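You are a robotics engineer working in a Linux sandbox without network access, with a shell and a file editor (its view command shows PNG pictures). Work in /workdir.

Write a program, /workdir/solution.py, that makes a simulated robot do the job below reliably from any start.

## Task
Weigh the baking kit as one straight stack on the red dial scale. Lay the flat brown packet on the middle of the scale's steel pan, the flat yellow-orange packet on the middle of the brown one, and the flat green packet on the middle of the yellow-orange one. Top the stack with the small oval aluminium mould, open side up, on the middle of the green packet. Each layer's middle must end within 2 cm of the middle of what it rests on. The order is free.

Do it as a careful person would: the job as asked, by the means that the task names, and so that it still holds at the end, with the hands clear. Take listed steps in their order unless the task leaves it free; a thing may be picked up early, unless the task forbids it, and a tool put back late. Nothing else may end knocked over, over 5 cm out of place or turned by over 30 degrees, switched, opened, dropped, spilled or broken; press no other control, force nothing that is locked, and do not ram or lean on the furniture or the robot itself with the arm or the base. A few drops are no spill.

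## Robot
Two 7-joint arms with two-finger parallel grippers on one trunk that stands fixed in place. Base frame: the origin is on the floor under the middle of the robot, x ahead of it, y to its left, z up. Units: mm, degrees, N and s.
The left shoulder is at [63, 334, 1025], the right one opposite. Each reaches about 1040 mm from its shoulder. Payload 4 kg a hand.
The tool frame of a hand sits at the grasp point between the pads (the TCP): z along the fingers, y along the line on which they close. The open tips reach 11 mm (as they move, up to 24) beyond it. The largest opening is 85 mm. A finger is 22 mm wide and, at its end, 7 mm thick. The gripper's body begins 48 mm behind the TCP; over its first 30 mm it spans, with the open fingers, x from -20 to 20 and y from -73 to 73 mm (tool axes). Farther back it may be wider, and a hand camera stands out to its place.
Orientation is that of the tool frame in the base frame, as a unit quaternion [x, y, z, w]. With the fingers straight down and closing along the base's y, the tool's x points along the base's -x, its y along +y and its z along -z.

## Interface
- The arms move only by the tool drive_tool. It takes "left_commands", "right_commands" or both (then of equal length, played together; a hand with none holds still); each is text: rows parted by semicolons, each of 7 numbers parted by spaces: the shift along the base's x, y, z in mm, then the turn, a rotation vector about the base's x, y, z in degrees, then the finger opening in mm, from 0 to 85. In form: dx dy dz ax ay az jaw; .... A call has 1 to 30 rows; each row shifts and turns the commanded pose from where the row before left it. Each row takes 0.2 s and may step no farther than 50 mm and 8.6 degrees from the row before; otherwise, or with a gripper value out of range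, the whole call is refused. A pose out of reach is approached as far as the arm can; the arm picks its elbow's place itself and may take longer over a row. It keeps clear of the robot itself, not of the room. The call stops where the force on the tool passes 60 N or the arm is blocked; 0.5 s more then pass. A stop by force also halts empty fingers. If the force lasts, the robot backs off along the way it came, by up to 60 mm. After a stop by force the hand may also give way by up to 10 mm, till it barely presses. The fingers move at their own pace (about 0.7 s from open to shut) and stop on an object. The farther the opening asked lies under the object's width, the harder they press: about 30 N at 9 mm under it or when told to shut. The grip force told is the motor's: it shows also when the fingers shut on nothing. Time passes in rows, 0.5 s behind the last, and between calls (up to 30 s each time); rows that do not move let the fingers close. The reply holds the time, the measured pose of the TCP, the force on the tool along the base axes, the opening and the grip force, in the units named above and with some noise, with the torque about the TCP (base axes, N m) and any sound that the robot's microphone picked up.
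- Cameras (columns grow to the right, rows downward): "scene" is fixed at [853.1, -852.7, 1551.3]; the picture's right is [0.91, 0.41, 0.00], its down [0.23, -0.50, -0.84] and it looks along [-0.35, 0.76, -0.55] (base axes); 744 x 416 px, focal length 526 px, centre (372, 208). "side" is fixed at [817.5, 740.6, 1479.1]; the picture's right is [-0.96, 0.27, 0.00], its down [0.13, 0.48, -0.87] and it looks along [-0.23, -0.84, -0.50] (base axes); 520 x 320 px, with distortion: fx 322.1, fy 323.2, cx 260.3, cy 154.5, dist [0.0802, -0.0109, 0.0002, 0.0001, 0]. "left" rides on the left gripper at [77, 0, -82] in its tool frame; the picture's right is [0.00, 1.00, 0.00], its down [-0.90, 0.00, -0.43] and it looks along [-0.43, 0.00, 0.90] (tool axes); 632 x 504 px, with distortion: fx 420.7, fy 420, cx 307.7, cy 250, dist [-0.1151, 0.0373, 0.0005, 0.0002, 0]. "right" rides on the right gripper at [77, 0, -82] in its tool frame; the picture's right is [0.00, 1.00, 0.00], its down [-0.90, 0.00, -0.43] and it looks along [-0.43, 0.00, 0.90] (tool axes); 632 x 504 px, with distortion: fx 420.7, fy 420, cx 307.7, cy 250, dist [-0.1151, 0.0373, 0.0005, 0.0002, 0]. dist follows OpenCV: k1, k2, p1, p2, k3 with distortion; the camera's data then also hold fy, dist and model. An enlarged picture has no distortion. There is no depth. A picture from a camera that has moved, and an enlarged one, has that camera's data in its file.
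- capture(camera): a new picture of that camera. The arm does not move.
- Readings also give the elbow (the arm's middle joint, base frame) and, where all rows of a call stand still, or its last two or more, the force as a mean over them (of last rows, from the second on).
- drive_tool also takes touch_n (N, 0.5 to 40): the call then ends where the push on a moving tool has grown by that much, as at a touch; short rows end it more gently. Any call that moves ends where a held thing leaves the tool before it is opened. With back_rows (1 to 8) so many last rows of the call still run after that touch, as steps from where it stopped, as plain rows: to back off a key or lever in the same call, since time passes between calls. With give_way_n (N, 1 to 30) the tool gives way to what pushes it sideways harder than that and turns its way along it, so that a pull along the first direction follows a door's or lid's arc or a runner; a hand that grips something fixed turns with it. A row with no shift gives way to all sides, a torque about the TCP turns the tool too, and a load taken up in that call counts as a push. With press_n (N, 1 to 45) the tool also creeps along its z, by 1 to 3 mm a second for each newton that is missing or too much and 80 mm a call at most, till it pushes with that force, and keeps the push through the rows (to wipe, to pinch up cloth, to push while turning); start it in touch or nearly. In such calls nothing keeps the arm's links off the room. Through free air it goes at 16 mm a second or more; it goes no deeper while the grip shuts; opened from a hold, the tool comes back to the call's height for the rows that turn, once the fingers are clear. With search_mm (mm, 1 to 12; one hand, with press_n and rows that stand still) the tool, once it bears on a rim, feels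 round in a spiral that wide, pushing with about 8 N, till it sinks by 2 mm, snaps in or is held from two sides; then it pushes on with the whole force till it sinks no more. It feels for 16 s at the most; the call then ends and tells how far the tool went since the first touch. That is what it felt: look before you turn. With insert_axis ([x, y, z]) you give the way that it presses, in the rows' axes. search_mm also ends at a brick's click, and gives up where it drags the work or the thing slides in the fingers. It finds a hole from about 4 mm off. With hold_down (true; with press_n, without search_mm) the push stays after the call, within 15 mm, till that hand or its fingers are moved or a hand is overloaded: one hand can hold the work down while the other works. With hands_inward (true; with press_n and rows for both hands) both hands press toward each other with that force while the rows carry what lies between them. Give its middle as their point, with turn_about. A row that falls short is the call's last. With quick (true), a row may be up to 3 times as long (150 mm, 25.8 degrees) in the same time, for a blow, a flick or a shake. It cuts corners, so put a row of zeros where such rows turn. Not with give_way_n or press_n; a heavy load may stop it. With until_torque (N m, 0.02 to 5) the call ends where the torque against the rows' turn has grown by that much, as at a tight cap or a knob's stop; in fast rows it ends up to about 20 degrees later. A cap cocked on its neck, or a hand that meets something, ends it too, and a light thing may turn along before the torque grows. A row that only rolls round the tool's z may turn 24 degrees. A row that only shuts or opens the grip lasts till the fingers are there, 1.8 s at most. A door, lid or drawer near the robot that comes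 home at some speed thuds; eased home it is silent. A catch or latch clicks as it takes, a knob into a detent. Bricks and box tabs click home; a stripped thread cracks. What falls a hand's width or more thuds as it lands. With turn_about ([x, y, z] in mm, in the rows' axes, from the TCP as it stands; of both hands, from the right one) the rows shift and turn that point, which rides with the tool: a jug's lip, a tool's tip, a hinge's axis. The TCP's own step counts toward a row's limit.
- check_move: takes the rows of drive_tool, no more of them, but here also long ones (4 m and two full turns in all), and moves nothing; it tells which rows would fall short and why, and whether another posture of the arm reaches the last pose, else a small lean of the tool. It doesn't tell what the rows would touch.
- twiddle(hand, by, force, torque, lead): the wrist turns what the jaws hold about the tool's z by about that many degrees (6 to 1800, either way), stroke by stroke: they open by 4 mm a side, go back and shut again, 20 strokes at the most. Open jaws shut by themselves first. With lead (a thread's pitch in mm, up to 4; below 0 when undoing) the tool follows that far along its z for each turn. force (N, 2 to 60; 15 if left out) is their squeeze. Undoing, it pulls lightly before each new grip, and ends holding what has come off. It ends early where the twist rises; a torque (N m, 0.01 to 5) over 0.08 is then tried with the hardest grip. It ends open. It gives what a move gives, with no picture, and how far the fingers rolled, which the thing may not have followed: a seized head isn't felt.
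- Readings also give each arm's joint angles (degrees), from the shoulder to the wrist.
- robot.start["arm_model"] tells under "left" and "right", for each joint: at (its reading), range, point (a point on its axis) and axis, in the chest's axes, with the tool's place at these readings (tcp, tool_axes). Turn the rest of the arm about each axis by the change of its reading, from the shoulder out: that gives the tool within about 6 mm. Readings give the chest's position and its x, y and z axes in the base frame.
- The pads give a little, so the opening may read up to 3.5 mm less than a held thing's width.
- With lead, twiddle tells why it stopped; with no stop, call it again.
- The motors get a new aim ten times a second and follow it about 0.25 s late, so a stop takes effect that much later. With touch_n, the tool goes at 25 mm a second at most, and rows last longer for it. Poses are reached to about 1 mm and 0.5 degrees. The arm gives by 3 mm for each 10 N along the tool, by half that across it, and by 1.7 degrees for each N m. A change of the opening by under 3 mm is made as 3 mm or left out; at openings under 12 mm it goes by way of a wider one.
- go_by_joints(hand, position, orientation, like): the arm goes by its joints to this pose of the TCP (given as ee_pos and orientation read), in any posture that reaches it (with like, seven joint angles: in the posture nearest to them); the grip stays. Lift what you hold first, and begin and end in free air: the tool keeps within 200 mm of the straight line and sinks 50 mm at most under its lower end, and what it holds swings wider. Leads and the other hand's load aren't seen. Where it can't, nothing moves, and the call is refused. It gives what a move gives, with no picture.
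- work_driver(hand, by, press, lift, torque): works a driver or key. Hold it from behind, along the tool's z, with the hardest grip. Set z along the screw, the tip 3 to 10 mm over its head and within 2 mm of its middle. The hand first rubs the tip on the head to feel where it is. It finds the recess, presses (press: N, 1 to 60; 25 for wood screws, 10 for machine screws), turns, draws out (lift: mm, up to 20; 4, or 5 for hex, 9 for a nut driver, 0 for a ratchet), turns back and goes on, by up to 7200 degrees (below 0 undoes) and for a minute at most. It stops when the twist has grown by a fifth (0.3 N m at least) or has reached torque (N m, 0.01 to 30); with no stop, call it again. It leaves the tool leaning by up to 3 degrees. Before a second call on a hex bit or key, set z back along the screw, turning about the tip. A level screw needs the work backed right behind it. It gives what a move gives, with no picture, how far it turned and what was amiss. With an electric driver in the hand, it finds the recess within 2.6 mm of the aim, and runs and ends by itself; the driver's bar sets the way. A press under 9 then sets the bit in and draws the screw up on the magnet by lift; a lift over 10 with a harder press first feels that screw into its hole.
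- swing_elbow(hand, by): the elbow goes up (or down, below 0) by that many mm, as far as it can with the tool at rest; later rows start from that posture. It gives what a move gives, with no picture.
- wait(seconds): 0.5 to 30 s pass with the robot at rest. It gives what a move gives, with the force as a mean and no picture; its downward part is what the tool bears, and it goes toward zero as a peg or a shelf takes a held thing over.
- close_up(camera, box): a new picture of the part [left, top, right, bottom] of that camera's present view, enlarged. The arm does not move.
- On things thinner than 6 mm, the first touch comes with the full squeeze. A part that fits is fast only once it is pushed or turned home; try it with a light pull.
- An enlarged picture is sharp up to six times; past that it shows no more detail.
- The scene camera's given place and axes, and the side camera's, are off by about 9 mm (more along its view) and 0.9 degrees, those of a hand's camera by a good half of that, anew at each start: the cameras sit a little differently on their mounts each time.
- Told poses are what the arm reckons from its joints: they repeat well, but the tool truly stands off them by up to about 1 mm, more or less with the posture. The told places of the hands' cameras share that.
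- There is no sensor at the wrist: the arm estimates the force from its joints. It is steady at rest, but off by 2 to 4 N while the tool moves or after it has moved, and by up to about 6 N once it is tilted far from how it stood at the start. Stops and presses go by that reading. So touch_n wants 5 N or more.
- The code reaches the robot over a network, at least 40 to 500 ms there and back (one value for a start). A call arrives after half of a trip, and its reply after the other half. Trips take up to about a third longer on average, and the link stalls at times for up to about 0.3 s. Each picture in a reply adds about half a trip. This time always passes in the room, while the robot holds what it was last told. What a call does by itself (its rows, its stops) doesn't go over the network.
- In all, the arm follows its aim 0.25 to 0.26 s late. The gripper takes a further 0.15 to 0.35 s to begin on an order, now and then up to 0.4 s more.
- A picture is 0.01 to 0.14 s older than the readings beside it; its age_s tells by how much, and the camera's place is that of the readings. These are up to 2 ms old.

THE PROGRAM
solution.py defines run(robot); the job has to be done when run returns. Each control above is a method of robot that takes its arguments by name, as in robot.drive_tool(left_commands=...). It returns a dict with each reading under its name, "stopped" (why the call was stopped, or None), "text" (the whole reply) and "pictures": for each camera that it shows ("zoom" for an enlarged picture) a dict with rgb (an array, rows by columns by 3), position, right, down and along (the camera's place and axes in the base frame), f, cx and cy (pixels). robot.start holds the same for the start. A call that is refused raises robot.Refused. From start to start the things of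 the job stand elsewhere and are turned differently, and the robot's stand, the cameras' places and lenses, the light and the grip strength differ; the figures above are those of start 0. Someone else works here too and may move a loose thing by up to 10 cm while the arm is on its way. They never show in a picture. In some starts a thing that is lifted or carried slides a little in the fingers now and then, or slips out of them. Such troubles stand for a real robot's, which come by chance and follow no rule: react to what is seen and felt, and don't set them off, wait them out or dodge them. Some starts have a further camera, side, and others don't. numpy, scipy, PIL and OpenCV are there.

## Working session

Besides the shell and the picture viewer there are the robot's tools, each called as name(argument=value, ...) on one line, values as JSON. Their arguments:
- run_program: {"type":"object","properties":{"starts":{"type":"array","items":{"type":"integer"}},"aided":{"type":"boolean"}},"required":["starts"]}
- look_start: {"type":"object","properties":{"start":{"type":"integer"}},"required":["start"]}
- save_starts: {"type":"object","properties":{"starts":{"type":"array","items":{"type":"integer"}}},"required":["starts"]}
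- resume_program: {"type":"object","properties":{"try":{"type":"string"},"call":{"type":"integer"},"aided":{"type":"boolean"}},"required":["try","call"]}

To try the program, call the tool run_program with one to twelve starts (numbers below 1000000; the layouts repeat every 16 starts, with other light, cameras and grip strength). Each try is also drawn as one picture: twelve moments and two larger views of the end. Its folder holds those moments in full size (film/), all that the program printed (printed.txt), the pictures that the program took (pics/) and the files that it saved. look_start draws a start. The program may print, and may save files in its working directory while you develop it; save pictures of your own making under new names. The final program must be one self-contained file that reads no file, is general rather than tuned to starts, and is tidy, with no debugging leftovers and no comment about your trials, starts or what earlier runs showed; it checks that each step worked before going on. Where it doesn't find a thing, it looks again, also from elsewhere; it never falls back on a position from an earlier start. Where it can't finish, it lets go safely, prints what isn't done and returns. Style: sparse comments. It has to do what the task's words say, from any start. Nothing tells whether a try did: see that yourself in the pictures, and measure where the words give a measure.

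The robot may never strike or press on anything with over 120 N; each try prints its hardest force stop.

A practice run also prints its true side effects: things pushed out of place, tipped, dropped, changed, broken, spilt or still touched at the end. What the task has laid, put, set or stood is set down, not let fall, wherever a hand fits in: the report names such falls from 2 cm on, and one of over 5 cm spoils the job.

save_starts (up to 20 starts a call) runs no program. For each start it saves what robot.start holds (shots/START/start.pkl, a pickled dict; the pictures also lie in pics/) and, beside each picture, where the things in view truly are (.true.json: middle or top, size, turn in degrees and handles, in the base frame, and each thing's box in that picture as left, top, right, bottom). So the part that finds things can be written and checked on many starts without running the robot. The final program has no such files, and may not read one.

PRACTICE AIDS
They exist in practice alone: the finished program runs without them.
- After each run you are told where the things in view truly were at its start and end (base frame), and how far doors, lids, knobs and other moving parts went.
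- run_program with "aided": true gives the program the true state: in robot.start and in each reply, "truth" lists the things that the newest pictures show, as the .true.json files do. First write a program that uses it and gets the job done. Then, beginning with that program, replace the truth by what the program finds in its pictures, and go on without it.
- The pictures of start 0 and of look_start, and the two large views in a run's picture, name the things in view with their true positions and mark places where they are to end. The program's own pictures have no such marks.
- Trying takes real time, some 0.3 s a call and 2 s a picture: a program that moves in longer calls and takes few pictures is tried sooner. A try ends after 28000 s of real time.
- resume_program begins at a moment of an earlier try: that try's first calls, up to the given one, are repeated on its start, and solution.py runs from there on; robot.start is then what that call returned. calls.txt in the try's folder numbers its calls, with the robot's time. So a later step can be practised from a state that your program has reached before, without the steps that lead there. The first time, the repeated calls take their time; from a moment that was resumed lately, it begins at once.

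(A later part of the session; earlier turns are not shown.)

```bash
cd /workdir && cat src/d_plan.py
```

```text
# ---------------------------------------------------------------- planning

HOVER = 55.0
DRAG_OPENING = 26.0
WALL = 7.5
LEVEL_ENOUGH = 10.0

# A grip: the tool's place and axes in those of the thing, the opening before it, and the width that it takes.
GRIP = np.dtype([('pos', float, 3), ('axes', float, (3, 3)), ('opening', float), ('width', float), ('cost', float)])


def hand_balls(opening):
    """The hand as balls [x, y, z, radius] in the tool frame."""
    half, tip = opening / 2, tip_reach(opening)
    joint, knuckle = np.array([half + 25, tip - 51]), np.array([61, -63 - 0.28 * opening])
    finger = [(half + 4.5, tip - 5.5, 5.5), (half + 5.5, tip - 18, 6.5), (half + 7, tip - 32, 8),
              (*joint, 9), (*(joint + knuckle) / 2, 10), (*knuckle, 10)]
    balls = [(x, side * y, z, r) for y, z, r in finger for x in (-6, 6) for side in (-1, 1)]
    balls += [(0, y, -78, 28) for y in (-20, 20)] + [(62, y, -153, 24) for y in (-28, 0, 28)]
    balls += [(0, 0, z, r) for z, r in ((-115, 42), (-155, 41), (-195, 41), (-235, 44), (-275, 54), (-310, 62))]
    return np.array(balls + [(85, 0, -96, 22), (55, 0, -112, 14)])


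def load_balls(held):
    if held.name == MOULD:
        points = np.vstack([lifted(ellipse(*MOULD_RIM, 12), MOULD_HEIGHT - 3), lifted(ellipse(*MOULD_BASE, 8), 3)])
        return lifted(held.world(points), 3)
    return lifted(held.world(lifted(rounded_box(37, 22, 3, 12), 6)), 6)


def blocks_of(thing):
    """A thing as boxes (middle, axes, half sizes)."""
    if thing.name == 'basket':
        parts = [((0, 0, BASKET_FLOOR / 2), 0, (140, 80, BASKET_FLOOR / 2))]
        for grow, height, half in ((8, 55, 17), (-10, 28, 10)):
            ring = ellipse(*np.add(BASKET_HALF, grow), 16)
            parts += [((*(a + b) / 2, height), math.degrees(math.atan2(*(b - a)[::-1])), (math.dist(a, b) / 2, 2, half))
                      for a, b in zip(ring, np.roll(ring, 1, 0))]
        parts += [((side * 198, 0, 80), 0, (14, 45, 14)) for side in (-1, 1)]
    elif thing.name == 'scale':
        (a, b), middle = PAN_HALF, (PAN_FLOOR + PAN_RIM) / 2
        parts = [((0, 0, SCALE_HALF[2]), 0, SCALE_HALF), ((0, 0, PAN_FLOOR - 5), 0, (a, b, 5))]
        parts += [((side * (a - 3), 0, middle), 0, (4, b, 8)) for side in (-1, 1)]
        parts += [((0, side * (b - 3), middle), 0, (a, 4, 8)) for side in (-1, 1)]
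    elif thing.name == MOULD:
        parts = [((0, 0, MOULD_HEIGHT / 2), 0, (*MOULD_RIM, MOULD_HEIGHT / 2))]
    else:
        parts = [((0, 0, PACKET_HEIGHT / 2), 0, (42, 28, PACKET_HEIGHT / 2))]
    return [(thing.world(middle), thing.axes @ spin('z', yaw), half) for middle, yaw, half in parts]


class Obstacles:
    def __init__(self, blocks):
        middles, axes, self.halves = (np.array(part, float) for part in zip(*blocks))
        self.axes, self.offsets = np.hstack(axes), np.einsum('kj,kji->ki', middles, axes)

    def clearance(self, poses, balls):
        points = poses[:, None, :3] + balls[:, :3] @ axes_of(poses).transpose(0, 2, 1)
        beyond = abs((points @ self.axes).reshape(len(poses), len(balls), -1, 3) - self.offsets) - self.halves
        x, y, z = np.moveaxis(beyond, -1, 0)
        outside = np.sqrt(np.maximum(x, 0) ** 2 + np.maximum(y, 0) ** 2 + np.maximum(z, 0) ** 2)
        return ((outside + np.minimum(np.maximum(np.maximum(x, y), z), 0)).min(2) - balls[:, 3]).min(1)


def pinches(spot, inward, ahead, width, tilts, openings, cost=0.0):
    """Grips that bring the fingertips' leading corners inward to a spot, the fingers tilted toward ahead."""
    frame = np.column_stack([ahead, np.cross(inward, ahead), inward])
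    grips = []
    for tilt, (narrow, opening) in itertools.product(tilts, enumerate(openings)):
        before, below = tip_corner(width, tilt)
        grips.append((spot - frame @ (before, 0, below), frame @ spin('y', tilt), opening, width,
                      cost + 8 * narrow + 0.2 * abs(tilt - 38)))
    return grips


def wall_pinches(outward, tilts, height):
    """Grips on the mould's wall where it faces outward, along x or y."""
    base, rim = abs(outward[:2]) @ MOULD_BASE, abs(outward[:2]) @ MOULD_RIM
    up = outward * (rim - base) / MOULD_HEIGHT + (0, 0, 1)
    ahead = abs(np.cross(outward, (0, 0, 1)))
    spot = outward * (base - WALL / 2) + up * height - 3 * ahead
    return pinches(spot, -up / np.linalg.norm(up), ahead, WALL, tilts, (36, 26))


def grips_of(name):
    """Ways to hold a thing so that it can be seen in the fingers and laid on the stack."""
    x, y, z = np.eye(3)
    if name == MOULD:
        grips = [wall_pinches(side * y, (20, 28, 35, 42, 48), 12) for side in (-1, 1)]
    else:
        grips = [pinches((-1 - back, 0, 1.2), -z, x, PACKET_WIDTH, (20, 35, 42, 50), (74, 65), abs(back))
                 for back in (0, 14, -14)]
    return np.array(sum(grips, []), GRIP)


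def rescues_of(name):
    """Further ways to hold a thing that has fallen badly, only to set it down again."""
    (x, y, z), tilts = np.eye(3), range(-36, 80, 12)
    if name == MOULD:
        grips = [wall_pinches(outward, range(-36, 50, 12), 16) for outward in (x, -x, y, -y)]
        grips += [pinches((MOULD_BASE * outward[:2] * 0.45).tolist() + [MOULD_HEIGHT / 2], -outward, side * np.cross(outward, z),
                          MOULD_HEIGHT, tilts, (62, 50), 15) for outward in (x, y) for side in (-1, 1)]
        grips += [pinches((10, 0, 10), z, x, 2 * MOULD_BASE[1] + 4, (62, 68, 74), (85,))]
    else:
        grips = [pinches((along, 0, height), -z, x, PACKET_WIDTH, tilts, (74, 65), 0.5 * abs(along) + 2 * height)
                 for along in (0, -20, 20) for height in (0, 4)]
        grips += [pinches((0, 6, PACKET_HEIGHT / 2), -y, side * x, PACKET_HEIGHT, tilts, (36, 26), 20) for side in (-1, 1)]
    return np.array(sum(grips, []), GRIP)


def presses_of():
    """Ways to set two fingertips on the middle of a packet."""
    return np.array([grip for heading in range(-180, 180, 15) for tilt in (15, 30, 42, 54) for grip in pinches(
        (0, 0, PACKET_HEIGHT), (0, 0, -1), direction(heading), DRAG_OPENING, [tilt], [DRAG_OPENING], 0.3 * tilt)], GRIP)


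def layings(held, grip):
    """Ways to set a held thing on a level place, as grips on that place; the more upright, the cheaper."""
    *_, level_tilt, level_roll = pose_of(np.zeros(3), held.axes.T)
    hull, ways = hull_of(held.name), []
    for tilt, roll in itertools.product(wrap(level_tilt + np.arange(0, 360, 6)), (level_roll, *range(-60, 61, 12))):
        tool = axes_of((0, 0, 0, 0, tilt, roll))
        axes = tool @ held.axes
        lean = replace(held, axes=axes).lean
        if abs(tilt) < 80 and lean < 64:
            straighten = spin('z', -math.degrees(math.atan2(axes[1, 0] - axes[0, 1], axes[0, 0] + axes[1, 1])))
            tool, axes = straighten @ tool, straighten @ axes
            pos = -np.r_[axes[:2] @ hull.mean(0), (hull @ axes[2]).min()]
            ways.append((pos - tool @ held.pos, tool, grip['opening'], grip['width'], 4 * lean))
    return np.array(ways, GRIP)


@dataclass
class Move:
    """What a hand is to do with a thing: 'stack' it, 'shift' it through the air or 'drag' it to goal, or 'right' it."""
    cost: float
    kind: str
    hand: str
    grip: np.void
    thing: Thing
    goal: Thing = None


class Scene:
    """What is known of the counter, and what the arms can do there."""

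    def __init__(self, chest):
        self.shoulder = {hand: np.array(chest, float) + SHOULDER * (1, SIDE[hand], 1) for hand in HANDS}
        self.things, self.level, self.ground = {}, None, None
        self.failed = []

    def set_level(self, level):
        for thing in self.things.values():
            thing.pos = thing.pos + (0, 0, level - self.level)
        self.level = level

    def area(self):
        """The ranges of x and y in which the job goes on; behind the scale and past the basket stand other things."""
        (near, _), (right, left) = WORK_AREA
        near = self.ground.front if self.ground else near
        left = self.things['basket'].pos[1] + 200 if 'basket' in self.things else left
        return (near, self.things['scale'].pos[0] + 140), (right, left)

    def floors(self, thing):
        """The heights at which a thing can lie level where it is."""
        basket = self.things.get('basket')
        if thing.name not in LAYERS:
            return [self.level]
        if basket and np.linalg.norm(((thing.pos - basket.pos) @ basket.axes)[:2] / BASKET_HALF) < 1:
            return [self.level + BASKET_FLOOR]
        return self.level + np.r_[0, PACKET_HEIGHT, PAN_FLOOR + PACKET_HEIGHT * np.arange(4)]

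    def on_pan(self, name):
        thing, scale = self.things.get(name), self.things['scale']
        return thing is not None and thing.away(scale) < 130 and thing.pos[2] > scale.pos[2] + PAN_FLOOR - 40

    def under(self, name):
        return self.things.get(('scale', *LAYERS)[LAYERS.index(name)], self.things['scale'])

    def seat(self, name):
        """Where a layer is to go: on the one under it, and toward the middle of the pan."""
        scale, under = self.things['scale'], self.under(name)
        middle = (under.pos + scale.pos)[:2] / 2 if under.away(scale) < 12 else under.pos[:2]
        height = self.level + PAN_FLOOR + LAYERS.index(name) * PACKET_HEIGHT
        return flat(name, (*middle, height), wrap(under.yaw, 90 if under is scale else 180))

    def seated(self, name):
        thing = self.things.get(name)
        return (thing is not None and thing.away(self.under(name)) < 12 and thing.lean < 12
                and abs(thing.pos[2] - self.seat(name).pos[2]) < 14)

    def missing_layers(self):
        return list(itertools.dropwhile(self.seated, LAYERS)) if 'scale' in self.things else list(LAYERS)

    def obstacles(self, without=(), above=-np.inf):
        """The counter, the known things and the space kept free of hands; less what is named or ends below a height."""
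        blocks = [block for name, thing in self.things.items() if name not in without for block in blocks_of(thing)]
        (_, back), (_, side) = self.area()
        for middle in ((0, 0, -2000), (back + 2010, 0, -1600), (2690, side + 2040, -1600)):
            blocks.append((np.add(middle, (0, 0, self.level)), np.eye(3), (2000, 2000, 2000)))
        return Obstacles([(middle, axes, half) for middle, axes, half in blocks if middle[2] + abs(axes[2]) @ half > above])

    def strain(self, hand, poses):
        """How hard poses are on the arm with its elbow up; infinite where it cannot take them."""
        fingers = axes_of(poses)[..., 2]
        arm = poses[:, :3] - TOOL * fingers - self.shoulder[hand]
        span = np.linalg.norm(arm, axis=1)
        along = arm / span[:, None]
        side = np.cross((0, 0, 1.0), along)
        side /= np.linalg.norm(side, axis=1, keepdims=True)
        cos = np.clip((span ** 2 + FOREARM ** 2 - UPPER_ARM ** 2) / (2 * span * FOREARM), -1, 1)
        sin = np.sqrt(1 - cos ** 2)
        out, aside, up = ((fingers * axis).sum(1) for axis in (along, side, np.cross(along, side)))
        bend = np.degrees(np.arccos(np.clip(out * cos - up * sin, -1, 1)))
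        twist = abs(np.degrees(np.arctan2(aside, -out * sin - up * cos)))
        turn = abs(poses[:, 3] - np.degrees(np.arctan2(arm[:, 1], arm[:, 0])))
        spare = np.min([(718 - span) / 45, (span - 300) / 60, (arm[:, 0] - 130) / 60,
                        (bend - 12) / 15, (108 - bend) / 10, (135 - twist) / 25, (135 - turn) / 15,
                        (72 - abs(poses[:, 5])) / 25], 0)
        upright = np.clip((FOREARM + 70 - np.linalg.norm(arm - (0, 0, UPPER_ARM), axis=1)) / 70, 0, 1.2)
        return np.where(spare < 0, np.inf, 25 * np.maximum(1 - spare, 0) ** 2 + 20 * upright ** 2)

    def costs(self, hand, grips, thing, without=(), lengthwise=False):
        """What it costs to bring the hand to each of these grips on a thing, and to lift it from there."""
        poses = placed(grips, thing)
        path = np.stack([poses, backed(poses, 20, lengthwise), backed(poses, HOVER, lengthwise),
                         raised(poses, 30), raised(poses, HOVER)], 1)
        cost = self.strain(hand, path.reshape(-1, 6)).reshape(len(grips), -1).max(1)
        for pose in self.failed:
            cost[np.linalg.norm(poses - pose, axis=1) < 12] += 60
        if np.isfinite(cost).any():
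            near, all_of_it = (self.obstacles((thing.name, *without), above) for above in (thing.lowest + 7, -np.inf))
            for opening in set(grips['opening'][np.isfinite(cost)]):
                pick, balls = np.isfinite(cost) & (grips['opening'] == opening), hand_balls(opening)
                gap = near.clearance(path[pick].reshape(-1, 6), balls).reshape(pick.sum(), -1).min(1)
                free = (gap > 1) & (all_of_it.clearance(poses[pick], balls) > 0)
                cost[pick] += np.where(free, 0.15 * np.maximum(16 - gap, 0) ** 2, np.inf)
        return cost

    def stack_costs(self, hand, grips, name):
        """For each grip, the cost of laying the thing on its seat, and by how much it is then turned on it."""
        seat, turns = self.seat(name), np.array([0, -15, 15, -30, 30, -50, 50, -70, 70, 90, 180])
        costs = [self.costs(hand, grips, seat.spun(turn), LAYERS) + 1.5 * abs(wrap(turn, 180)) for turn in turns]
        return np.min(costs, 0), turns[np.argmin(costs, 0)]

    def best_hold(self, kind, thing, grips, later=None, ends=(0, 180)):
        """The cheapest of the grips on this thing, from either end; later holds each hand's further costs."""
        moves = []
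        for hand, end in itertools.product(HANDS, ends):
            further = grips['cost'] + (later[hand] if later else 0)
            usable = np.isfinite(further)
            if usable.any():
                cost = self.costs(hand, grips[usable], thing.spun(end), (), thing.lean > LEVEL_ENOUGH) + further[usable]
                moves.append(Move(cost.min(), kind, hand, grips[usable][cost.argmin()], thing.spun(end)))
        return min((move for move in moves if np.isfinite(move.cost)), key=lambda move: move.cost, default=None)

    def gap_around(self, thing, stops):
        """How near a level thing comes to the others when it lies at each of these places."""
        poses = np.c_[stops, np.tile((thing.yaw, 0, 0), (len(stops), 1))]
        balls = load_balls(in_tool(thing, np.r_[thing.pos, poses[0, 3:]]))
        return self.obstacles((thing.name,), thing.pos[2] + 3).clearance(poses, balls)

    def free_places(self, name, near):
        """Level places for a thing on the bare counter, those nearest to some points first."""
        spots = self.ground.spots
        for spot in spots[np.argsort(sum(np.linalg.norm(spots - point[:2], axis=1) for point in near))]:
            for yaw in (0, 45, -45, 90):
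                goal = flat(name, (*spot, self.level), yaw)
                if self.gap_around(goal, goal.pos[None])[0] > 25:
                    yield goal

    def shifts(self, thing, onward):
        grips = grips_of(thing.name)
        for place in self.free_places(thing.name, (thing.pos, self.things['scale'].pos)):
            later = onward(place)
            for goal in (place, place.spun(180)) if later else ():
                move = self.best_hold('shift', thing, grips, {hand: self.costs(hand, grips, goal) for hand in HANDS})
                if move:
                    yield replace(move, cost=move.cost + later.cost + 80, goal=goal)

    def drags(self, thing, onward):
        grips = presses_of()
        for distance, angle in itertools.product((45, 75, 110, 150, 200, 260, 330), range(0, 360, 20)):
            stops = np.linspace(thing.pos, thing.pos + distance * direction(angle), 1 + distance // 12)
            goal, gap = replace(thing, pos=stops[-1]), self.gap_around(thing, stops)
            if (self.ground.at(self.ground.room, goal.pos) < 55 or not self.ground.at(self.ground.passable, stops).all()
                    or gap[-1] < 20 or gap.min() < min(10, gap[0] - 0.5)):
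                continue
            later = onward(goal)
            if later:
                sliding = {hand: np.max([self.costs(hand, grips, replace(thing, pos=stop)) for stop in stops[::-3]], 0)
                           for hand in HANDS}
                move = self.best_hold('drag', thing, grips, sliding, ends=(0,))
                if move:
                    yield replace(move, cost=move.cost + 2 * later.cost + 0.1 * distance + 30, goal=goal)

    def plan(self, name, to_stack):
        """The next move that brings a thing toward its seat, or else off the pan."""
        thing, grips = self.things[name], grips_of(name)
        stacking = {hand: self.stack_costs(hand, grips, name)[0] for hand in HANDS}

        def direct(place):
            return self.best_hold('stack', place, grips, stacking)

        def anyhow(place):
            return self.best_hold('shift', place, grips)

        slides = name in PACKETS and thing.lean < 5 and thing.pos[2] < self.level + 6
        moves = [move for move in [direct(thing)] if move and to_stack]
        for options in (self.drags(thing, direct) if slides else (), self.shifts(thing, direct) if anyhow(thing) else ()):
            if all(move.cost > 70 for move in moves):
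                moves += itertools.islice(options, 25)
        if slides and not moves:
            moves += itertools.islice(self.drags(thing, anyhow), 25)
        if not moves or thing.lean > LEVEL_ENOUGH:
            rescue = self.best_hold('right', thing, np.concatenate([grips, rescues_of(name)]))
            moves += [replace(rescue, cost=rescue.cost + 100)] if rescue else []
        if not moves:
            raise Trouble(f'no hand can get at the {name}')
        return min(moves, key=lambda move: move.cost)

    def route(self, hand, start, goal, balls, without=()):
        """Poses from start to goal that keep the hand and its load well clear of everything known."""
        obstacles = self.obstacles(without)
        turns = [start[3:], goal[3:], np.r_[0, (start[4:] + goal[4:]) / 2]]
        places = list(itertools.product(self.ground.front + np.array([55, 145]), SIDE[hand] * np.arange(-200, 600, 140),
                                        self.level + np.array([140, 250, 350])))
        vias = [np.r_[place, turn] for place in places for turn in turns]
        for end, height, inward in itertools.product((start, goal), (0, 60, 130, 220, 300), (0, 0.12, 0.25)):
            vias.append(end + np.r_[inward * (self.shoulder[hand] - end[:3])[:2], height, 0, 0, 0])
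        vias = np.array(vias)
        vias = vias[np.isfinite(self.strain(hand, vias)) & (obstacles.clearance(vias, balls) > 15)]
        nodes = np.vstack([start, goal, vias])
        change = nodes[:, None] - nodes
        length = np.linalg.norm(change[..., :3], axis=2) + 1.5 * np.linalg.norm(change[..., 3:], axis=2) + 40
        length[1, 1] = 0
        least = np.minimum(obstacles.clearance(nodes, balls) - 3, 10)

        def risk(i, j):
            path = between(nodes[i], nodes[j], 16)
            strain = self.strain(hand, path[3 * (i == 0):len(path) - 3 * (j == 1)]).sum()
            if not np.isfinite(strain):
                return strain
            gap = obstacles.clearance(path, balls)
            if (gap < np.linspace(least[i], least[j], len(path))).any():
                return np.inf
            return 0.3 * strain + 0.1 * (np.maximum(35 - gap, 0) ** 2).sum()

        queue, done = [(0.0, 0.0, (0,), True)], set()
        for _ in range(8000):
            if not queue:
                break
            _, cost, path, checked = heapq.heappop(queue)
            if path[-1] in done:
                continue
            if not checked:
                cost += risk(*path[-2:])
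                if np.isfinite(cost):
                    heapq.heappush(queue, (cost + 1.3 * length[path[-1], 1], cost, path, True))
            elif path[-1] == 1:
                return nodes[list(path[1:])]
            else:
                done.add(path[-1])
                for node in set(range(len(nodes))) - done:
                    further = cost + length[path[-1], node]
                    heapq.heappush(queue, (further + 1.3 * length[node, 1], further, path + (node,), False))
        raise Trouble('no clear way for the hand')
```

```bash
cd /workdir && cat src/b_cam.py src/c_see.py; cat src/z_dev.py
```

```text
# ---------------------------------------------------------------- cameras

GLOW = 20.0  # added to every colour value, so that grain in the dark makes no edges


class View:
    """A picture with its camera; hidden marks what the hand itself covers."""

    def __init__(self, picture, hand, opening=85.0, error=np.zeros(6), gains=np.ones(3)):
        self.hand = hand
        self.rgb = np.ascontiguousarray(picture['rgb'], dtype=np.uint8)
        u, _, vt = np.linalg.svd(np.column_stack([picture[k] for k in ('right', 'down', 'along')]))
        self.told = np.array(picture['position'], float), u @ vt
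        self.focal = np.array([picture['f'], picture.get('fy') or picture['f']], float)
        self.centre = np.array([picture['cx'], picture['cy']], float)
        self.dist = np.zeros(5) if picture.get('dist') is None else np.array(picture['dist'], float)
        self.hidden = np.zeros(self.rgb.shape[:2], np.uint8)
        self.hide_fingers(opening)
        self.correct(error, gains)

    def correct(self, error, gains):
        """Apply a shift and a turn in the camera's own axes to its told place, and gains to its colours."""
        pos, axes = self.told
        self.pos, self.axes = pos + axes @ error[:3], axes @ turned(error[3:])
        self.soft = cv2.GaussianBlur(self.rgb * np.float32(gains), (0, 0), 0.8) + GLOW
        self.tone = opponent(np.log(self.soft))

    def pixels(self, local):
        x, y = np.moveaxis(local[..., :2] / np.maximum(local[..., 2:], 1e-3), -1, 0)
        k1, k2, p1, p2, k3 = self.dist
        r2 = x * x + y * y
        gain = 1 + np.minimum(r2, 1.5) * (k1 + np.minimum(r2, 1.5) * (k2 + np.minimum(r2, 1.5) * k3))
        bent = np.stack([x * gain + 2 * p1 * x * y + p2 * (r2 + 2 * x * x),
                         y * gain + p1 * (r2 + 2 * y * y) + 2 * p2 * x * y], -1)
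        return np.clip(bent * self.focal + self.centre, -5000, 5000)

    def project(self, points):
        return self.pixels((np.asarray(points, float) - self.pos) @ self.axes)

    def local_rays(self, pixels):
        matrix = np.array([[self.focal[0], 0, self.centre[0]], [0, self.focal[1], self.centre[1]], [0, 0, 1]])
        xy = cv2.undistortPoints(np.asarray(pixels, float).reshape(-1, 1, 2), matrix, self.dist)
        rays = lifted(xy.reshape(-1, 2), 1.0)
        return rays / np.linalg.norm(rays, axis=1, keepdims=True)

    def shows(self, pixels, border=4):
        height, width = self.hidden.shape
        u, v = np.moveaxis(np.round(pixels).astype(int), -1, 0)
        inside = (u >= border) & (u < width - border) & (v >= border) & (v < height - border)
        return inside & (self.hidden[np.clip(v, 0, height - 1), np.clip(u, 0, width - 1)] == 0)

    def hide(self, pixels, margin=10):
        hull = cv2.convexHull(np.round(pixels).astype(np.int32))
        cv2.fillConvexPoly(self.hidden, hull, 1)
        cv2.polylines(self.hidden, [hull], True, 1, 2 * margin)

    def without(self, thing):
        """This view less what lies within a thing's outline."""
        view = copy.copy(self)
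        view.hidden = self.hidden.copy()
        view.hide(self.project(thing.world(SHAPES[thing.name].loop)))
        return view

    def hide_fingers(self, opening):
        mount = np.array([[0, 1, 0], [-0.902, 0, -0.432], [-0.432, 0, 0.902]])
        tip, half = tip_reach(opening), opening / 2
        parts = [((-12, 12), (half - 2, half + 12), (tip - 38, tip + 1)),
                 ((-17, 17), (half - 1, half + 32), (tip - 62, tip - 36))]
        for side, (xs, ys, zs) in itertools.product((-1, 1), parts):
            corners = np.array(list(itertools.product(xs, ys, zs))) * (1, side, 1)
            self.hide(self.pixels((corners - (77, 0, -82)) @ mount.T), 16)


def opponent(rgb):
    """Brightness and two colour channels."""
    red, green, blue = np.moveaxis(rgb, -1, 0)
    return np.stack([(red + green + blue) / 3, red - green, 0.7 * (green - blue)], -1)


def sample(image, pixels):
    where = np.asarray(pixels, np.float32)
    return cv2.remap(image, where[..., 0], where[..., 1], cv2.INTER_LINEAR, borderMode=cv2.BORDER_REPLICATE)


def white_balance(views):
    """Gains that make the commonest colour, which is the counter's, a dark neutral grey."""
    small = [cv2.resize(view.rgb, None, fx=1 / 8, fy=1 / 8, interpolation=cv2.INTER_AREA) for view in views]
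    colours = np.log(np.vstack(small).reshape(-1, 3) + 1.0)
    colours = colours[colours.max(1) < math.log(235)]
    chroma = colours[:, ::2] - colours[:, 1:2]
    counts, *edges = np.histogram2d(*chroma.T, bins=41, range=[(-0.82, 0.82)] * 2)
    peak = np.unravel_index(cv2.GaussianBlur(counts, (0, 0), 1.5).argmax(), counts.shape)
    grey = colours[np.linalg.norm(chroma - [edge[k] + 0.02 for edge, k in zip(edges, peak)], axis=1) < 0.15]
    light = grey.mean(1, keepdims=True)
    return 32 / np.exp(np.percentile(light, 35) + np.median(grey - light, 0))


def crossing(origin_a, ray_a, origin_b, ray_b):
    """Where pairs of rays come closest, and the angle by which they miss."""
    normal = np.cross(ray_a, ray_b)
    size = np.maximum((normal ** 2).sum(1), 1e-9)
    gap = origin_b - origin_a
    reach_a = (np.cross(gap, ray_b) * normal).sum(1) / size
    reach_b = (np.cross(gap, ray_a) * normal).sum(1) / size
    miss = (gap * normal).sum(1) / np.sqrt(size) / np.maximum(np.hypot(reach_a, reach_b), 1)
    return origin_a + ray_a * reach_a[:, None], miss, np.minimum(reach_a, reach_b)


def calibrate(views):
    """Find a hand camera's mounting error from features that its views share, and their places."""
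    sift, matcher = cv2.SIFT_create(2500, contrastThreshold=0.03), cv2.BFMatcher()
    features = []
    for view in views:
        grey = cv2.createCLAHE(2.0, (4, 4)).apply(cv2.cvtColor(view.rgb, cv2.COLOR_RGB2GRAY))
        features.append(sift.detectAndCompute(grey, 1 - view.hidden))
    index, rays = [], []
    for i, j in itertools.combinations(range(len(views)), 2):
        (keys_i, desc_i), (keys_j, desc_j) = features[i], features[j]
        if min(len(keys_i), len(keys_j)) < 2:
            continue
        good = [a for a, b in matcher.knnMatch(desc_i, desc_j, k=2) if a.distance < 0.78 * b.distance]
        good = sorted(good, key=lambda m: m.distance)[:200]
        if good:
            index += [(i, j)] * len(good)
            rays.append(np.stack([views[i].local_rays([keys_i[m.queryIdx].pt for m in good]),
                                  views[j].local_rays([keys_j[m.trainIdx].pt for m in good])], 1))
    if len(index) < 30:
        return np.zeros(6), np.zeros((0, 3))
    index, rays = np.array(index), np.vstack(rays)
    told_pos, told_axes = (np.array([v.told[k] for v in views]) for k in (0, 1))
    spread = np.vstack([[3.5] * 3 + [0.35] * 3] + [[0.4] * 3 + [0.05] * 3] * len(views))

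    def meet(x):
        errors = x.reshape(-1, 6) * spread
        errors = errors[0] + errors[1:]
        pos = told_pos + np.einsum('vij,vj->vi', told_axes, errors[:, :3])
        axes = told_axes @ turned(errors[:, 3:])
        world = np.einsum('nkij,nkj->nki', axes[index], rays)
        return crossing(pos[index[:, 0]], world[:, 0], pos[index[:, 1]], world[:, 1])

    x = np.zeros(spread.size)
    for gate, scale in ((0.035, 0.01), (0.012, 0.003), (0.004, 0.0012), (0.003, 0.001)):
        _, miss, reach = meet(x)
        keep = (abs(miss) < gate) & (reach > 120) & (reach < 1800)
        weight = keep / np.sqrt(1 + (miss / scale) ** 2) / 0.0015
        x = least_squares(lambda x: np.r_[meet(x)[1] * weight, x], x, max_nfev=8).x
    return x[:6] * spread[0], meet(x)[0][keep]


def counter_height(points):
    """The lowest level at working height on which many features lie."""
    heights = points[(points[:, 0] > 350) & (points[:, 2] > 500), 2]
    if len(heights) < 20:
        return None
    levels = np.arange(heights.min(), heights.max() + 1)
    count = np.array([(abs(heights - z) < 4).sum() for z in levels])
    first = levels[np.argmax(count > 0.4 * count.max())]
    return float(np.median(heights[abs(heights - first - 3) < 7]))


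# ---------------------------------------------------------------- finding things

@dataclass(frozen=True)
class Shape:
    """How a thing looks, and how it is searched for."""
    loop: np.ndarray  # outline in its own axes
    colour: tuple  # the two colour channels within the outline
    channels: tuple  # how much brightness and those two count at its edge
    grain: float  # search step
    needed: float  # least share of the outline that has to be confirmed


def packet_outline():
    loop = rounded_box(45.2, 29.2, 5, 64)
    loop[:, 1] *= 0.97 + 0.03 * (loop[:, 0] / 45) ** 2
    return lifted(loop, PACKET_HEIGHT / 2)


PACKET_LOOP = packet_outline()
SHAPES = {
    **{name: Shape(PACKET_LOOP, colour, (0.5, 1.5, 1.5), 2.2, 0.8)
       for name, colour in zip(PACKETS, ((0.46, 0.36), (0.44, 0.78), (-0.39, 0.56)))},
    MOULD: Shape(lifted(ellipse(*MOULD_RIM, 72), MOULD_HEIGHT), (0.07, 0.08), (1.5, 1.0, 1.0), 2.5, 0.8),
    'scale': Shape(lifted(rounded_box(*PAN_HALF, 30, 120), PAN_RIM), (0.15, 0.1), (1.5, 0.7, 0.7), 4.0, 0.6),
    'basket': Shape(lifted(ellipse(*BASKET_HALF, 120), BASKET_RIM), (0.89, 0.51), (0.0, 1.5, 0.5), 8.0, 0.4),
}
MOULD_FLOOR = lifted(ellipse(50.5, 34.7, 60), 7.6)
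MOULD_FOOT = lifted(ellipse(*MOULD_BASE, 60), 1.0)
APART = 50.0
ANY_WAY = np.array([10, 10, 10, 12, 12, 12.0])
# Blur in pixels, guesses kept, tries for each, and their step in mm.
HUNT_STAGES = ((9, 700, 6, 9), (6, 300, 10, 6), (3.5, 80, 25, 3.5), (2, 20, 50, 2))


def loops_of(name):
    return [SHAPES[name].loop] + [MOULD_FLOOR, MOULD_FOOT] * (name == MOULD)


def normals_of(loop):
    along = (np.roll(loop, -1, -2) - np.roll(loop, 1, -2))[..., :2]
    return along[..., ::-1] * (1, -1) / np.maximum(np.linalg.norm(along, axis=-1, keepdims=True), 1e-9)


def search(name, view, level, box, count=3):
    """The best places for a thing's outline in one view, if it stands flat at this level."""
    shape = SHAPES[name]
    loop, grain = shape.loop, shape.grain
    radius = int(np.linalg.norm(loop[:, :2], axis=1).max() / grain) + 2
    xs, ys = (np.arange(lo - radius * grain, hi + radius * grain, grain / 2) for lo, hi in box)
    grid = np.stack(np.broadcast_arrays(xs[None], ys[:, None], level + loop[0, 2]), -1)
    pixels = view.project(grid)
    seen = view.shows(pixels[::2, ::2]).astype(np.float32)
    if seen.sum() < radius ** 2:
        return []
    rows, columns = (np.flatnonzero(seen.any(axis)) for axis in (1, 0))
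    crop = tuple(slice(max(k[0] - radius // 2, 0), k[-1] + radius // 2) for k in (rows, columns))
    top = cv2.pyrDown(sample(view.tone, pixels))[crop] * np.float32(shape.channels)
    seen, grid = seen[crop], grid[::2, ::2][crop]
    gx, gy = (cv2.Sobel(top, cv2.CV_32F, *order) / 8 for order in ((1, 0), (0, 1)))
    xx, yy, xy = (cv2.GaussianBlur((a * b).sum(2), (0, 0), 0.7) for a, b in ((gx, gx), (gy, gy), (gx, gy)))
    fields = [f * seen / (xx + yy + 0.04 ** 2) for f in (xx - yy, 2 * xy)] + [seen]
    best, best_yaw = np.zeros_like(seen), np.zeros_like(seen)
    for yaw in np.arange(-90, 90, 7.5):
        outline = loop @ spin('z', yaw).T
        nx, ny = normals_of(outline).T
        u, v = (np.round(outline[:, :2] / grain).astype(int) + radius).T
        sums = []
        for field, weight in zip(fields, (nx * nx - ny * ny, 2 * nx * ny, 1.0)):
            kernel = np.zeros((2 * radius + 1,) * 2, np.float32)
            np.add.at(kernel, (v, u), weight / len(loop))
            sums.append(cv2.filter2D(field, -1, kernel, borderType=cv2.BORDER_CONSTANT))
        score = (sums[0] + sums[1]) / np.maximum(0.7 * sums[2] + 0.3, 0.75)
        best_yaw[score > best] = yaw
        best = np.maximum(best, score)
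    found = []
    for _ in range(count):
        v, u = np.unravel_index(best.argmax(), best.shape)
        if best[v, u] < 0.35:
            break
        found.append(flat(name, (*grid[v, u, :2], level), float(best_yaw[v, u]), float(best[v, u])))
        cv2.circle(best, (int(u), int(v)), radius // 3, 0, -1)
    return found


def in_sight(name, loop, eye):
    """Which points of a loop show as an outline to an eye that is given in the thing's own axes."""
    toward = eye[..., None, :] - loop
    toward /= np.linalg.norm(toward, axis=-1, keepdims=True)
    rise = toward[..., 2]
    if name != MOULD:
        return abs(rise) > 0.3
    if loop[0, 2] == MOULD_FLOOR[0, 2]:
        at_rim = loop + toward * ((MOULD_HEIGHT - loop[:, 2]) / np.maximum(rise, 0.01))[..., None]
        return np.linalg.norm(at_rim[..., :2] / MOULD_RIM, axis=-1) < 0.9
    wall_faces = (toward * lifted(normals_of(loop), -0.28)).sum(-1) > 0.15
    return wall_faces | (rise * np.sign(loop[0, 2] - MOULD_HEIGHT / 2) > 0.1)


def edges_near(thing, view, points, reach):
    """For points of a loop: where the picture has an edge within reach (mm) across it."""
    pixels = view.project(thing.world(points))
    normals = normals_of(pixels)
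    per_mm = view.focal[0] / np.linalg.norm(thing.world(points[0] * (0, 0, 1)) - view.pos)
    span = max(reach * per_mm, 2.5)
    steps = np.arange(-math.ceil(span) - 1, math.ceil(span) + 1.1, 0.5)
    along = normals[:, ::-1] * (1, -1)
    lines = pixels[:, None] + steps[None, :, None] * normals[:, None]
    profile = sum(sample(view.soft, lines + k * along[:, None]) for k in (-1.5, 0, 1.5))
    profile = opponent(profile / profile.mean((1, 2), keepdims=True)) * SHAPES[thing.name].channels
    strength = np.linalg.norm(profile[:, 2:] - profile[:, :-2], axis=2)
    steps = steps[1:-1]
    peak = np.zeros_like(strength, bool)
    peak[:, 1:-1] = (strength[:, 1:-1] >= strength[:, 2:]) & (strength[:, 1:-1] > strength[:, :-2])
    pick = (peak * np.sqrt(strength) * np.exp(-0.5 * (steps / span) ** 2)).argmax(1)
    shown = view.shows(pixels) & in_sight(thing.name, points, (view.pos - thing.pos) @ thing.axes)
    good = shown & (pick > 0) & (strength[np.arange(len(pick)), pick] > 0.035)
    close = good & (abs(steps[pick]) <= max(1.1, 1.2 * per_mm))
    return points[good], (pixels + steps[pick, None] * normals)[good], normals[good], close.mean(), shown.mean()


def support(thing, view):
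    """The share of the outline in sight that a view confirms, less if little is in sight."""
    *_, close, shown = edges_near(thing, view, SHAPES[thing.name].loop, 3)
    return close / max(shown, 0.3) * min(1, 0.5 + shown)


def lying(rise, lean=0.0):
    """How unsure the place of a lying thing is: shifts along its own axes, then turns about them."""
    return np.array([30, 30, rise, lean, lean, 20.0])


def fit(thing, views, spread, reach=6.0):
    """Settle a thing's outline on the edges that lie within reach (mm)."""
    def moved(x):
        shift, turn = np.split(x * spread, 2)
        return replace(thing, pos=thing.world(shift), axes=thing.axes @ turned(turn))

    x, loops = np.zeros(6), loops_of(thing.name)
    for span in (reach, reach, 0.6 * reach, 3, 2):
        edges = [(view, *edges_near(moved(x), view, loop, span)[:3]) for view in views for loop in loops]

        def misses(x):
            now = moved(x)
            return np.concatenate([((view.project(now.world(points)) - pixels) * normals).sum(1)
                                   for view, points, pixels, normals in edges])

        for _ in range(3):
            miss = misses(x)
            if len(miss) < 12:
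                return replace(thing, score=0.0)
            weight = 0.4 / np.sqrt(1 + (miss / max(1.0, 1.5 * np.median(abs(miss)))) ** 2)
            slope = np.column_stack([(misses(x + step) - miss) / 0.01 for step in 0.01 * np.eye(6)]) * weight[:, None]
            x = x - np.linalg.solve(slope.T @ slope + np.eye(6), slope.T @ (miss * weight) + x)
    return replace(moved(x), score=max(support(moved(x), view) for view in views))


def name_by_colour(thing, view):
    """Which thing of this shape has the colour that is seen within its outline, if any."""
    loop = SHAPES[thing.name].loop
    pixels = view.project(thing.world(np.vstack([loop * (k, k, 1) for k in (0.65, 0.75, 0.85)])))
    pixels = pixels[view.shows(pixels)]
    if len(pixels) < 20:
        return None
    colours = opponent(np.log(sample(view.soft, pixels[None])[0] - GLOW + 4))
    light, *colour = np.median(colours, 0)
    even = np.mean(np.linalg.norm(colours[:, 1:] - colour, axis=1) < 0.25)
    miss, name = min((math.dist(colour, shape.colour), name) for name, shape in SHAPES.items() if shape.loop is loop)
    return name if miss < 0.3 and even > 0.45 and 3.1 < light < 5.4 else None


def sightings(name, views, level, box, spread, count=1):
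    """Up to count distinct things of this shape, best first, each confirmed by two views if there are two."""
    shape, found = SHAPES[name], []
    guesses = [(guess, view) for view in views for guess in search(name, view, level, box, count + 2)]
    for guess, view in sorted(guesses, key=lambda pair: -pair[0].score)[:10 * count]:
        if any(guess.away(other) < (APART if other.score > 0.95 else 8) for _, other in found):
            continue
        thing = fit(guess, [view], spread, 2 * shape.grain + 2)
        thing.name = name_by_colour(thing, view)
        if thing.score < shape.needed or not thing.name:
            continue
        tries = [(fit(thing, [other], lying(1), 8), other) for other in views]
        agreeing = [other for near, other in tries if near.score > 0.8 * shape.needed and near.away(thing) < 14
                    and name_by_colour(near, other) == thing.name]
        if len(agreeing) >= min(2, len(views)):
            thing = fit(thing, agreeing, spread)
            if thing.score > shape.needed:
                found.append((thing.score ** 3 * (2 + math.log(len(agreeing))), thing))
    found = [thing for _, thing in sorted(found, key=lambda pair: -pair[0])]
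    return [thing for i, thing in enumerate(found) if all(thing.away(other) > APART for other in found[:i])][:count]


class Clues:
    """Where a view has a thing's colour, and how the edges next to that colour run."""

    def __init__(self, name, view):
        self.name, self.view = name, view
        light, *colour = np.moveaxis(opponent(np.log(view.soft - GLOW + 4)), -1, 0)
        miss = np.hypot(*(seen - own for seen, own in zip(colour, SHAPES[name].colour)))
        darkest, width = (3.6, 0.3) if name == MOULD else (2.7, 0.2)
        self.like = np.exp(-(miss / width) ** 2) * np.clip((light - darkest) / 0.4, 0, 1) * (light < 5.4)
        tone = view.tone * np.float32(SHAPES[name].channels)
        gx, gy = (cv2.Sobel(tone, cv2.CV_32F, *order) / 8 for order in ((1, 0), (0, 1)))
        xx, yy, xy = ((a * b).sum(2) for a, b in ((gx, gx), (gy, gy), (gx, gy)))
        beside = 0.3 + 0.7 * np.sqrt(cv2.dilate(cv2.GaussianBlur(self.like, (0, 0), 1.5), np.ones((11, 11), np.uint8)))
        self.edges = np.dstack([xx - yy, 2 * xy]) * (beside / (xx + yy + 0.03 ** 2))[..., None]

    def colour_at(self, points):
        pixels = self.view.project(points)
        u, v = np.clip(np.round(pixels).astype(int), 0, np.array(self.like.shape[::-1]) - 1).T
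        seen = self.view.shows(pixels)
        return seen * cv2.GaussianBlur(self.like, (0, 0), 12)[v, u], seen

    def rate(self, pos, axes, blur):
        """For many places of the thing: how well they match, and what share of the thing is then in the picture."""
        view, name = self.view, self.name
        edges = cv2.GaussianBlur(self.edges, (0, 0), blur) * (1 + (blur / 2) ** 2) ** 0.35
        offset, axes = (pos - view.pos) @ view.axes, axes.transpose(0, 2, 1) @ view.axes
        eye = -(axes @ offset[..., None])[..., 0]
        match, count = 0, 0
        for loop in (loop[::3] for loop in loops_of(name)):
            pixels = view.pixels(offset[:, None] + loop @ axes)
            nx, ny = np.moveaxis(normals_of(pixels), -1, 0)
            field, seen = sample(edges, pixels), in_sight(name, loop, eye)
            count += seen.sum(1)
            match += (seen * view.shows(pixels) * (field[..., 0] * (nx * nx - ny * ny) + field[..., 1] * 2 * nx * ny)).sum(1)
        body = np.vstack([loop[::6] * (k, k, 1) for loop in loops_of(name)[::2] for k in (0.5, 0.85)])
        pixels = view.pixels(offset[:, None] + body @ axes)
        seen = view.shows(pixels)
        area = 0.6 if name == MOULD else 0.2 + abs(eye[:, 2]) / np.linalg.norm(eye, axis=1)
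        return match / np.maximum(count, 12) + area * (seen * (sample(self.like, pixels) - 0.25)).mean(1), seen.mean(1)


def agreement(thing, views):
    """The share of a thing's outlines in sight that the views confirm, less if few of them show the main one."""
    shares = np.array([[edges_near(thing, view, loop, 3)[3:] for loop in loops_of(thing.name)] for view in views])
    close, shown = 2 * shares[:, 0].sum(0) + shares.sum((0, 1))
    return close / max(shown, 1e-3) * min(1, np.minimum(shares[:, 0, 1], 0.7).sum() / (1.8 if thing.name == MOULD else 1.2))


def hunt(name, views, box, floor, scale):
    """Guesses at a thing that lies any way up on or near a floor, by random search; a score over 1 is a find."""
    random, clues, hull = np.random.default_rng(0), [Clues(name, view) for view in views], hull_of(name)
    centre = hull.mean(0)

    def in_scale(middle):
        local = (middle - scale.pos) @ scale.axes
        return (abs(local - (0, 0, SCALE_HALF[2])) < np.add(SCALE_HALF, (centre[2] - 6, centre[2] - 6, 0))).all(1)

    def rate(middle, axes, blur):
        match, shown = np.sum([clue.rate(middle - axes @ centre, axes, blur) for clue in clues], 0)
        gap = middle[:, 2] - floor + (axes[:, 2] @ (hull - centre).T).min(1)
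        return match / np.maximum(shown + 0.5, 2.2) - np.maximum(abs(gap - 18) - 24, 0) / 60 - in_scale(middle)

    middles = np.stack(np.meshgrid(*(np.arange(*span, 8.0) for span in (*box, (floor + 4, floor + 80)))), -1).reshape(-1, 3)
    like, shown = np.sum([clue.colour_at(middles) for clue in clues], 0)
    chance = (like / (shown + 0.5)) ** 3 * (shown >= 2) * ~in_scale(middles)
    if chance.max() < 0.01:
        return []
    middle = middles[random.choice(len(middles), 24000, p=chance / chance.sum())]
    axes = Rotation.from_quat(random.normal(size=(len(middle), 4))).as_matrix()
    for blur, kept, tries, step in HUNT_STAGES:
        score = rate(middle, axes, blur)
        order = np.argsort(-score)
        normal = axes[:, :, 2] * (1 if name == MOULD else np.sign(axes[:, 2:, 2]))
        cells = np.round(np.c_[middle / 16, normal / 0.35])[order]
        best = order[np.sort(np.unique(cells, axis=0, return_index=True)[1])[:kept]]
        middle, axes, score = middle[best], axes[best], score[best]
        for _ in range(5):
            shift = step * random.normal(size=(tries * len(best), 6)) * random.uniform(0.3, 1, (tries * len(best), 1))
            moved = np.tile(middle, (tries, 1)) + shift[:, :3]
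            spun = np.tile(axes, (tries, 1, 1)) @ turned(1.8 * shift[:, 3:])
            scores = rate(moved, spun, blur).reshape(tries, -1)
            better = scores.max(0) > score
            pick = (scores.argmax(0) * len(best) + np.arange(len(best)))[better]
            middle[better], axes[better], score[better] = moved[pick], spun[pick], scores.max(0)[better]
    if name in PACKETS:
        axes[axes[:, 2, 2] < 0] *= (1, -1, -1)
    found = [fit(Thing(name, middle[k] - axes[k] @ centre, axes[k]), views, ANY_WAY, 4) for k in np.argsort(-score)[:5]]
    scores = rate(np.array([thing.middle for thing in found]), np.array([thing.axes for thing in found]), 1.5)
    return [replace(thing, score=(score / 2 + agreement(thing, views)) / (1.1 if name == MOULD else 0.95))
            for thing, score in zip(found, scores)
            if name == MOULD or any(name_by_colour(thing, view) == name for view in views)]


class Ground:
    """Where the counter is bare, from how dark and colourless it looks."""
    STEP, ORIGIN, SIZE = 8.0, np.array([250.0, -900.0]), (110, 226)

    def __init__(self, views, level, packets):
        cells = np.stack(np.indices(self.SIZE), -1) * self.STEP + self.ORIGIN
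        shown, dark = np.zeros(self.SIZE), np.zeros(self.SIZE)
        for view in views:
            pixels = view.project(np.dstack([cells, np.full(self.SIZE, level)]))
            light, redness, greenness = np.moveaxis(sample(cv2.GaussianBlur(view.tone, (0, 0), 3), pixels), -1, 0)
            seen = view.shows(pixels)
            shown += seen
            dark += seen & (light < math.log(125)) & (redness < 0.3) & (greenness - redness < 0.2)
        for packet in packets:
            local = (cells - packet.pos[:2]) @ packet.axes[:2, :2]
            under = (abs(local) < (56, 40)).all(-1)
            dark[under] = shown[under] = 1
        bare = cv2.medianBlur(np.uint8((dark > 0.65 * shown) & (dark > 0)), 3)
        self.room = cv2.distanceTransform(np.pad(bare, 1), cv2.DIST_L2, 5)[1:-1, 1:-1] * self.STEP
        self.passable = cv2.medianBlur(np.uint8(dark > 0), 3) > 0
        self.spots = cells[::4, ::4][self.room[::4, ::4] > 70]
        self.front = cells[self.room > 50][:, 0].min() - 50

    def at(self, grid, points):
        index = np.round((np.asarray(points)[..., :2] - self.ORIGIN) / self.STEP).astype(int)
        index = np.clip(index, 0, np.array(self.SIZE) - 1)
        return grid[index[..., 0], index[..., 1]]


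# ======== dev logging (not in the final program)
import time as _time, pickle as _pickle, traceback as _tb
_LOG = open('log.txt', 'w', buffering=1)
np.set_printoptions(precision=1, suppress=True, linewidth=200)
_TN = {'brown packet': 'cornstarch', 'yellow packet': 'muscovado', 'green packet': 'pandan', 'mould': 'llanera', 'scale': 'dial', 'basket': 'rattan'}
_truth = {}
_n = [0]; _cap = [0]; _looks = []
def _log(*a): print('[%d]' % _n[0], *a, file=_LOG)
class _Spy:
    def __init__(s, r): s._r = r; s.start = r.start; s.Refused = r.Refused
    def __getattr__(s, k):
        f = getattr(s._r, k)
        def g(**kw):
            out = f(**kw); _n[0] += 1
            if 'truth' in out and k == 'capture':
                _truth.clear(); _truth.update({t['name'].split()[0]: t for t in out['truth']})
            if k == 'capture': _cap[0] += 1
            if k == 'check_move':
                if 'every row' not in out['text']: _log('  check', out['text'][:300])
            elif k != 'capture':
                h = kw.get('hand') or ('left' if 'left_commands' in kw else 'right')
                p = pose_of(out[h + '_ee_pos'], Rotation.from_quat(out[h + '_orientation']).as_matrix())
                _log('  ', k[:5], h[0], p, 'w', out[h + '_width'], out[h + '_grasp_force'], 'F', out[h + '_contact_force'], 'q', np.round(out[h + '_joint angles']).astype(int).tolist(),
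                     't', out['clock'], {a: b for a, b in kw.items() if a in ('touch_n', 'press_n')} or '', (out['stopped'] or '')[:200], [l for l in out['text'].split('\n') if 'sound' in l.lower() or 'heard' in l.lower()] or '')
            return out
        return g
def _vs(name, t):
    s = '%s %s yaw %.1f lean %.1f s%.2f' % (name, t.pos, t.yaw, t.lean, t.score)
    T = _truth.get(_TN[name])
    if T and T.get('centre') and name in LAYERS:
        c = t.world((0, 0, 6 if name in PACKETS else 18.5))
        s += ' ERR %s yaw %.1f truetilt %s' % (c - T['centre'], wrap(t.yaw - (T.get('yaw') or 0) - (90 if name in PACKETS else 0), 180), T.get('tilt'))
    return s
def _wrap(cls, name, after=None, before=None):
    f = getattr(cls, name)
    def g(self, *a, **k):
        if before: before(self, *a)
        out = f(self, *a, **k)
        if after: after(self, out, *a)
        return out
    setattr(cls, name, g)
_wrap(Job, 'note', after=lambda s, o, t: _log('NOTE', _vs(t.name, t)))
def _rel(s, o, n, v):
    t = s.things[n]; _log('RELOC', n, o)
_wrap(Job, 'relocate', after=_rel)
_wrap(Job, 'check_hold', after=lambda s, o: _log('HELD', _vs(s.held.name, in_room(s.held, s.arms.pose(s.hand))), 'local', s.held.pos))
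_wrap(Scene, 'plan', after=lambda s, m, *a: _log('PLAN', a, m.kind, m.hand, 'c%.0f' % m.cost, placed(m.grip, m.thing), m.grip['opening'], m.grip['width'], m.goal and (m.goal.pos, m.goal.yaw)))
_wrap(Scene, 'route', after=lambda s, o, *a: _log('ROUTE', o.round().tolist()))
_wrap(Arms, 'feel', after=lambda s, o, *a: _log('FEEL', o))
_wrap(Arms, 'swing', after=lambda s, o, *a: _log('>> swing', o))
for _m in ('find_again', 'put_aside', 'withdraw', 'stack', 'look_closely', 'overview'):
    _wrap(Job, _m, before=lambda s, *a, _m=_m: _log('>>', _m, [x for x in a if isinstance(x, str)] or ''))
_wrap(Job, 'guesses', after=lambda s, o, n, v: _log('GUESS', len(v), 'views', [_vs(n, t) for t in o[:1]], np.round([t.score for t in o[:8]], 2).tolist()))
_wrap(Job, 'first_survey', after=lambda s, o: _log('SURVEY level', s.scene.level, 'front', s.scene.ground.front, {h: m[0].round(2).tolist() for h, m in s.arms.corrections.items()}, [m[1].round(2).tolist() for m in s.arms.corrections.values()]))
def _keep(s, kind, t):
    _looks.append(dict(kind=kind, cap=_cap[0], hand=s.hand, width=s.arms.width(s.hand), mount=s.arms.corrections[s.hand][0], name=t.name, pos=t.pos, axes=t.axes,
                       pose=s.arms.pose(s.hand), truth=_truth.get(_TN[t.name])))
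    _pickle.dump(_looks, open('looks.pkl', 'wb'))
_wrap(Job, 'relocate', after=lambda s, o, n, v: _keep(s, 'held-view' if s.held else 'free', s.things[n]))
_wrap(Job, 'check_hold', after=lambda s, o: _keep(s, 'held', in_room(s.held, s.arms.pose(s.hand))))
_init = Trouble.__init__
def _ti(s, *a): _log('TROUBLE', *a); _init(s, *a)
Trouble.__init__ = _ti
_run = run
def run(robot):
    try: _run(_Spy(robot))
    except Exception:
        _log(_tb.format_exc()); raise
import builtins as _b
_np = [0]
def print(*a, **k):
    if k.get('file') or not str(a[0]).startswith('Trouble') or _np[0] < 4: _b.print(*[str(x)[:130] if not k.get('file') else x for x in a], **k)
    if not k.get('file'): _np[0] += 1
```

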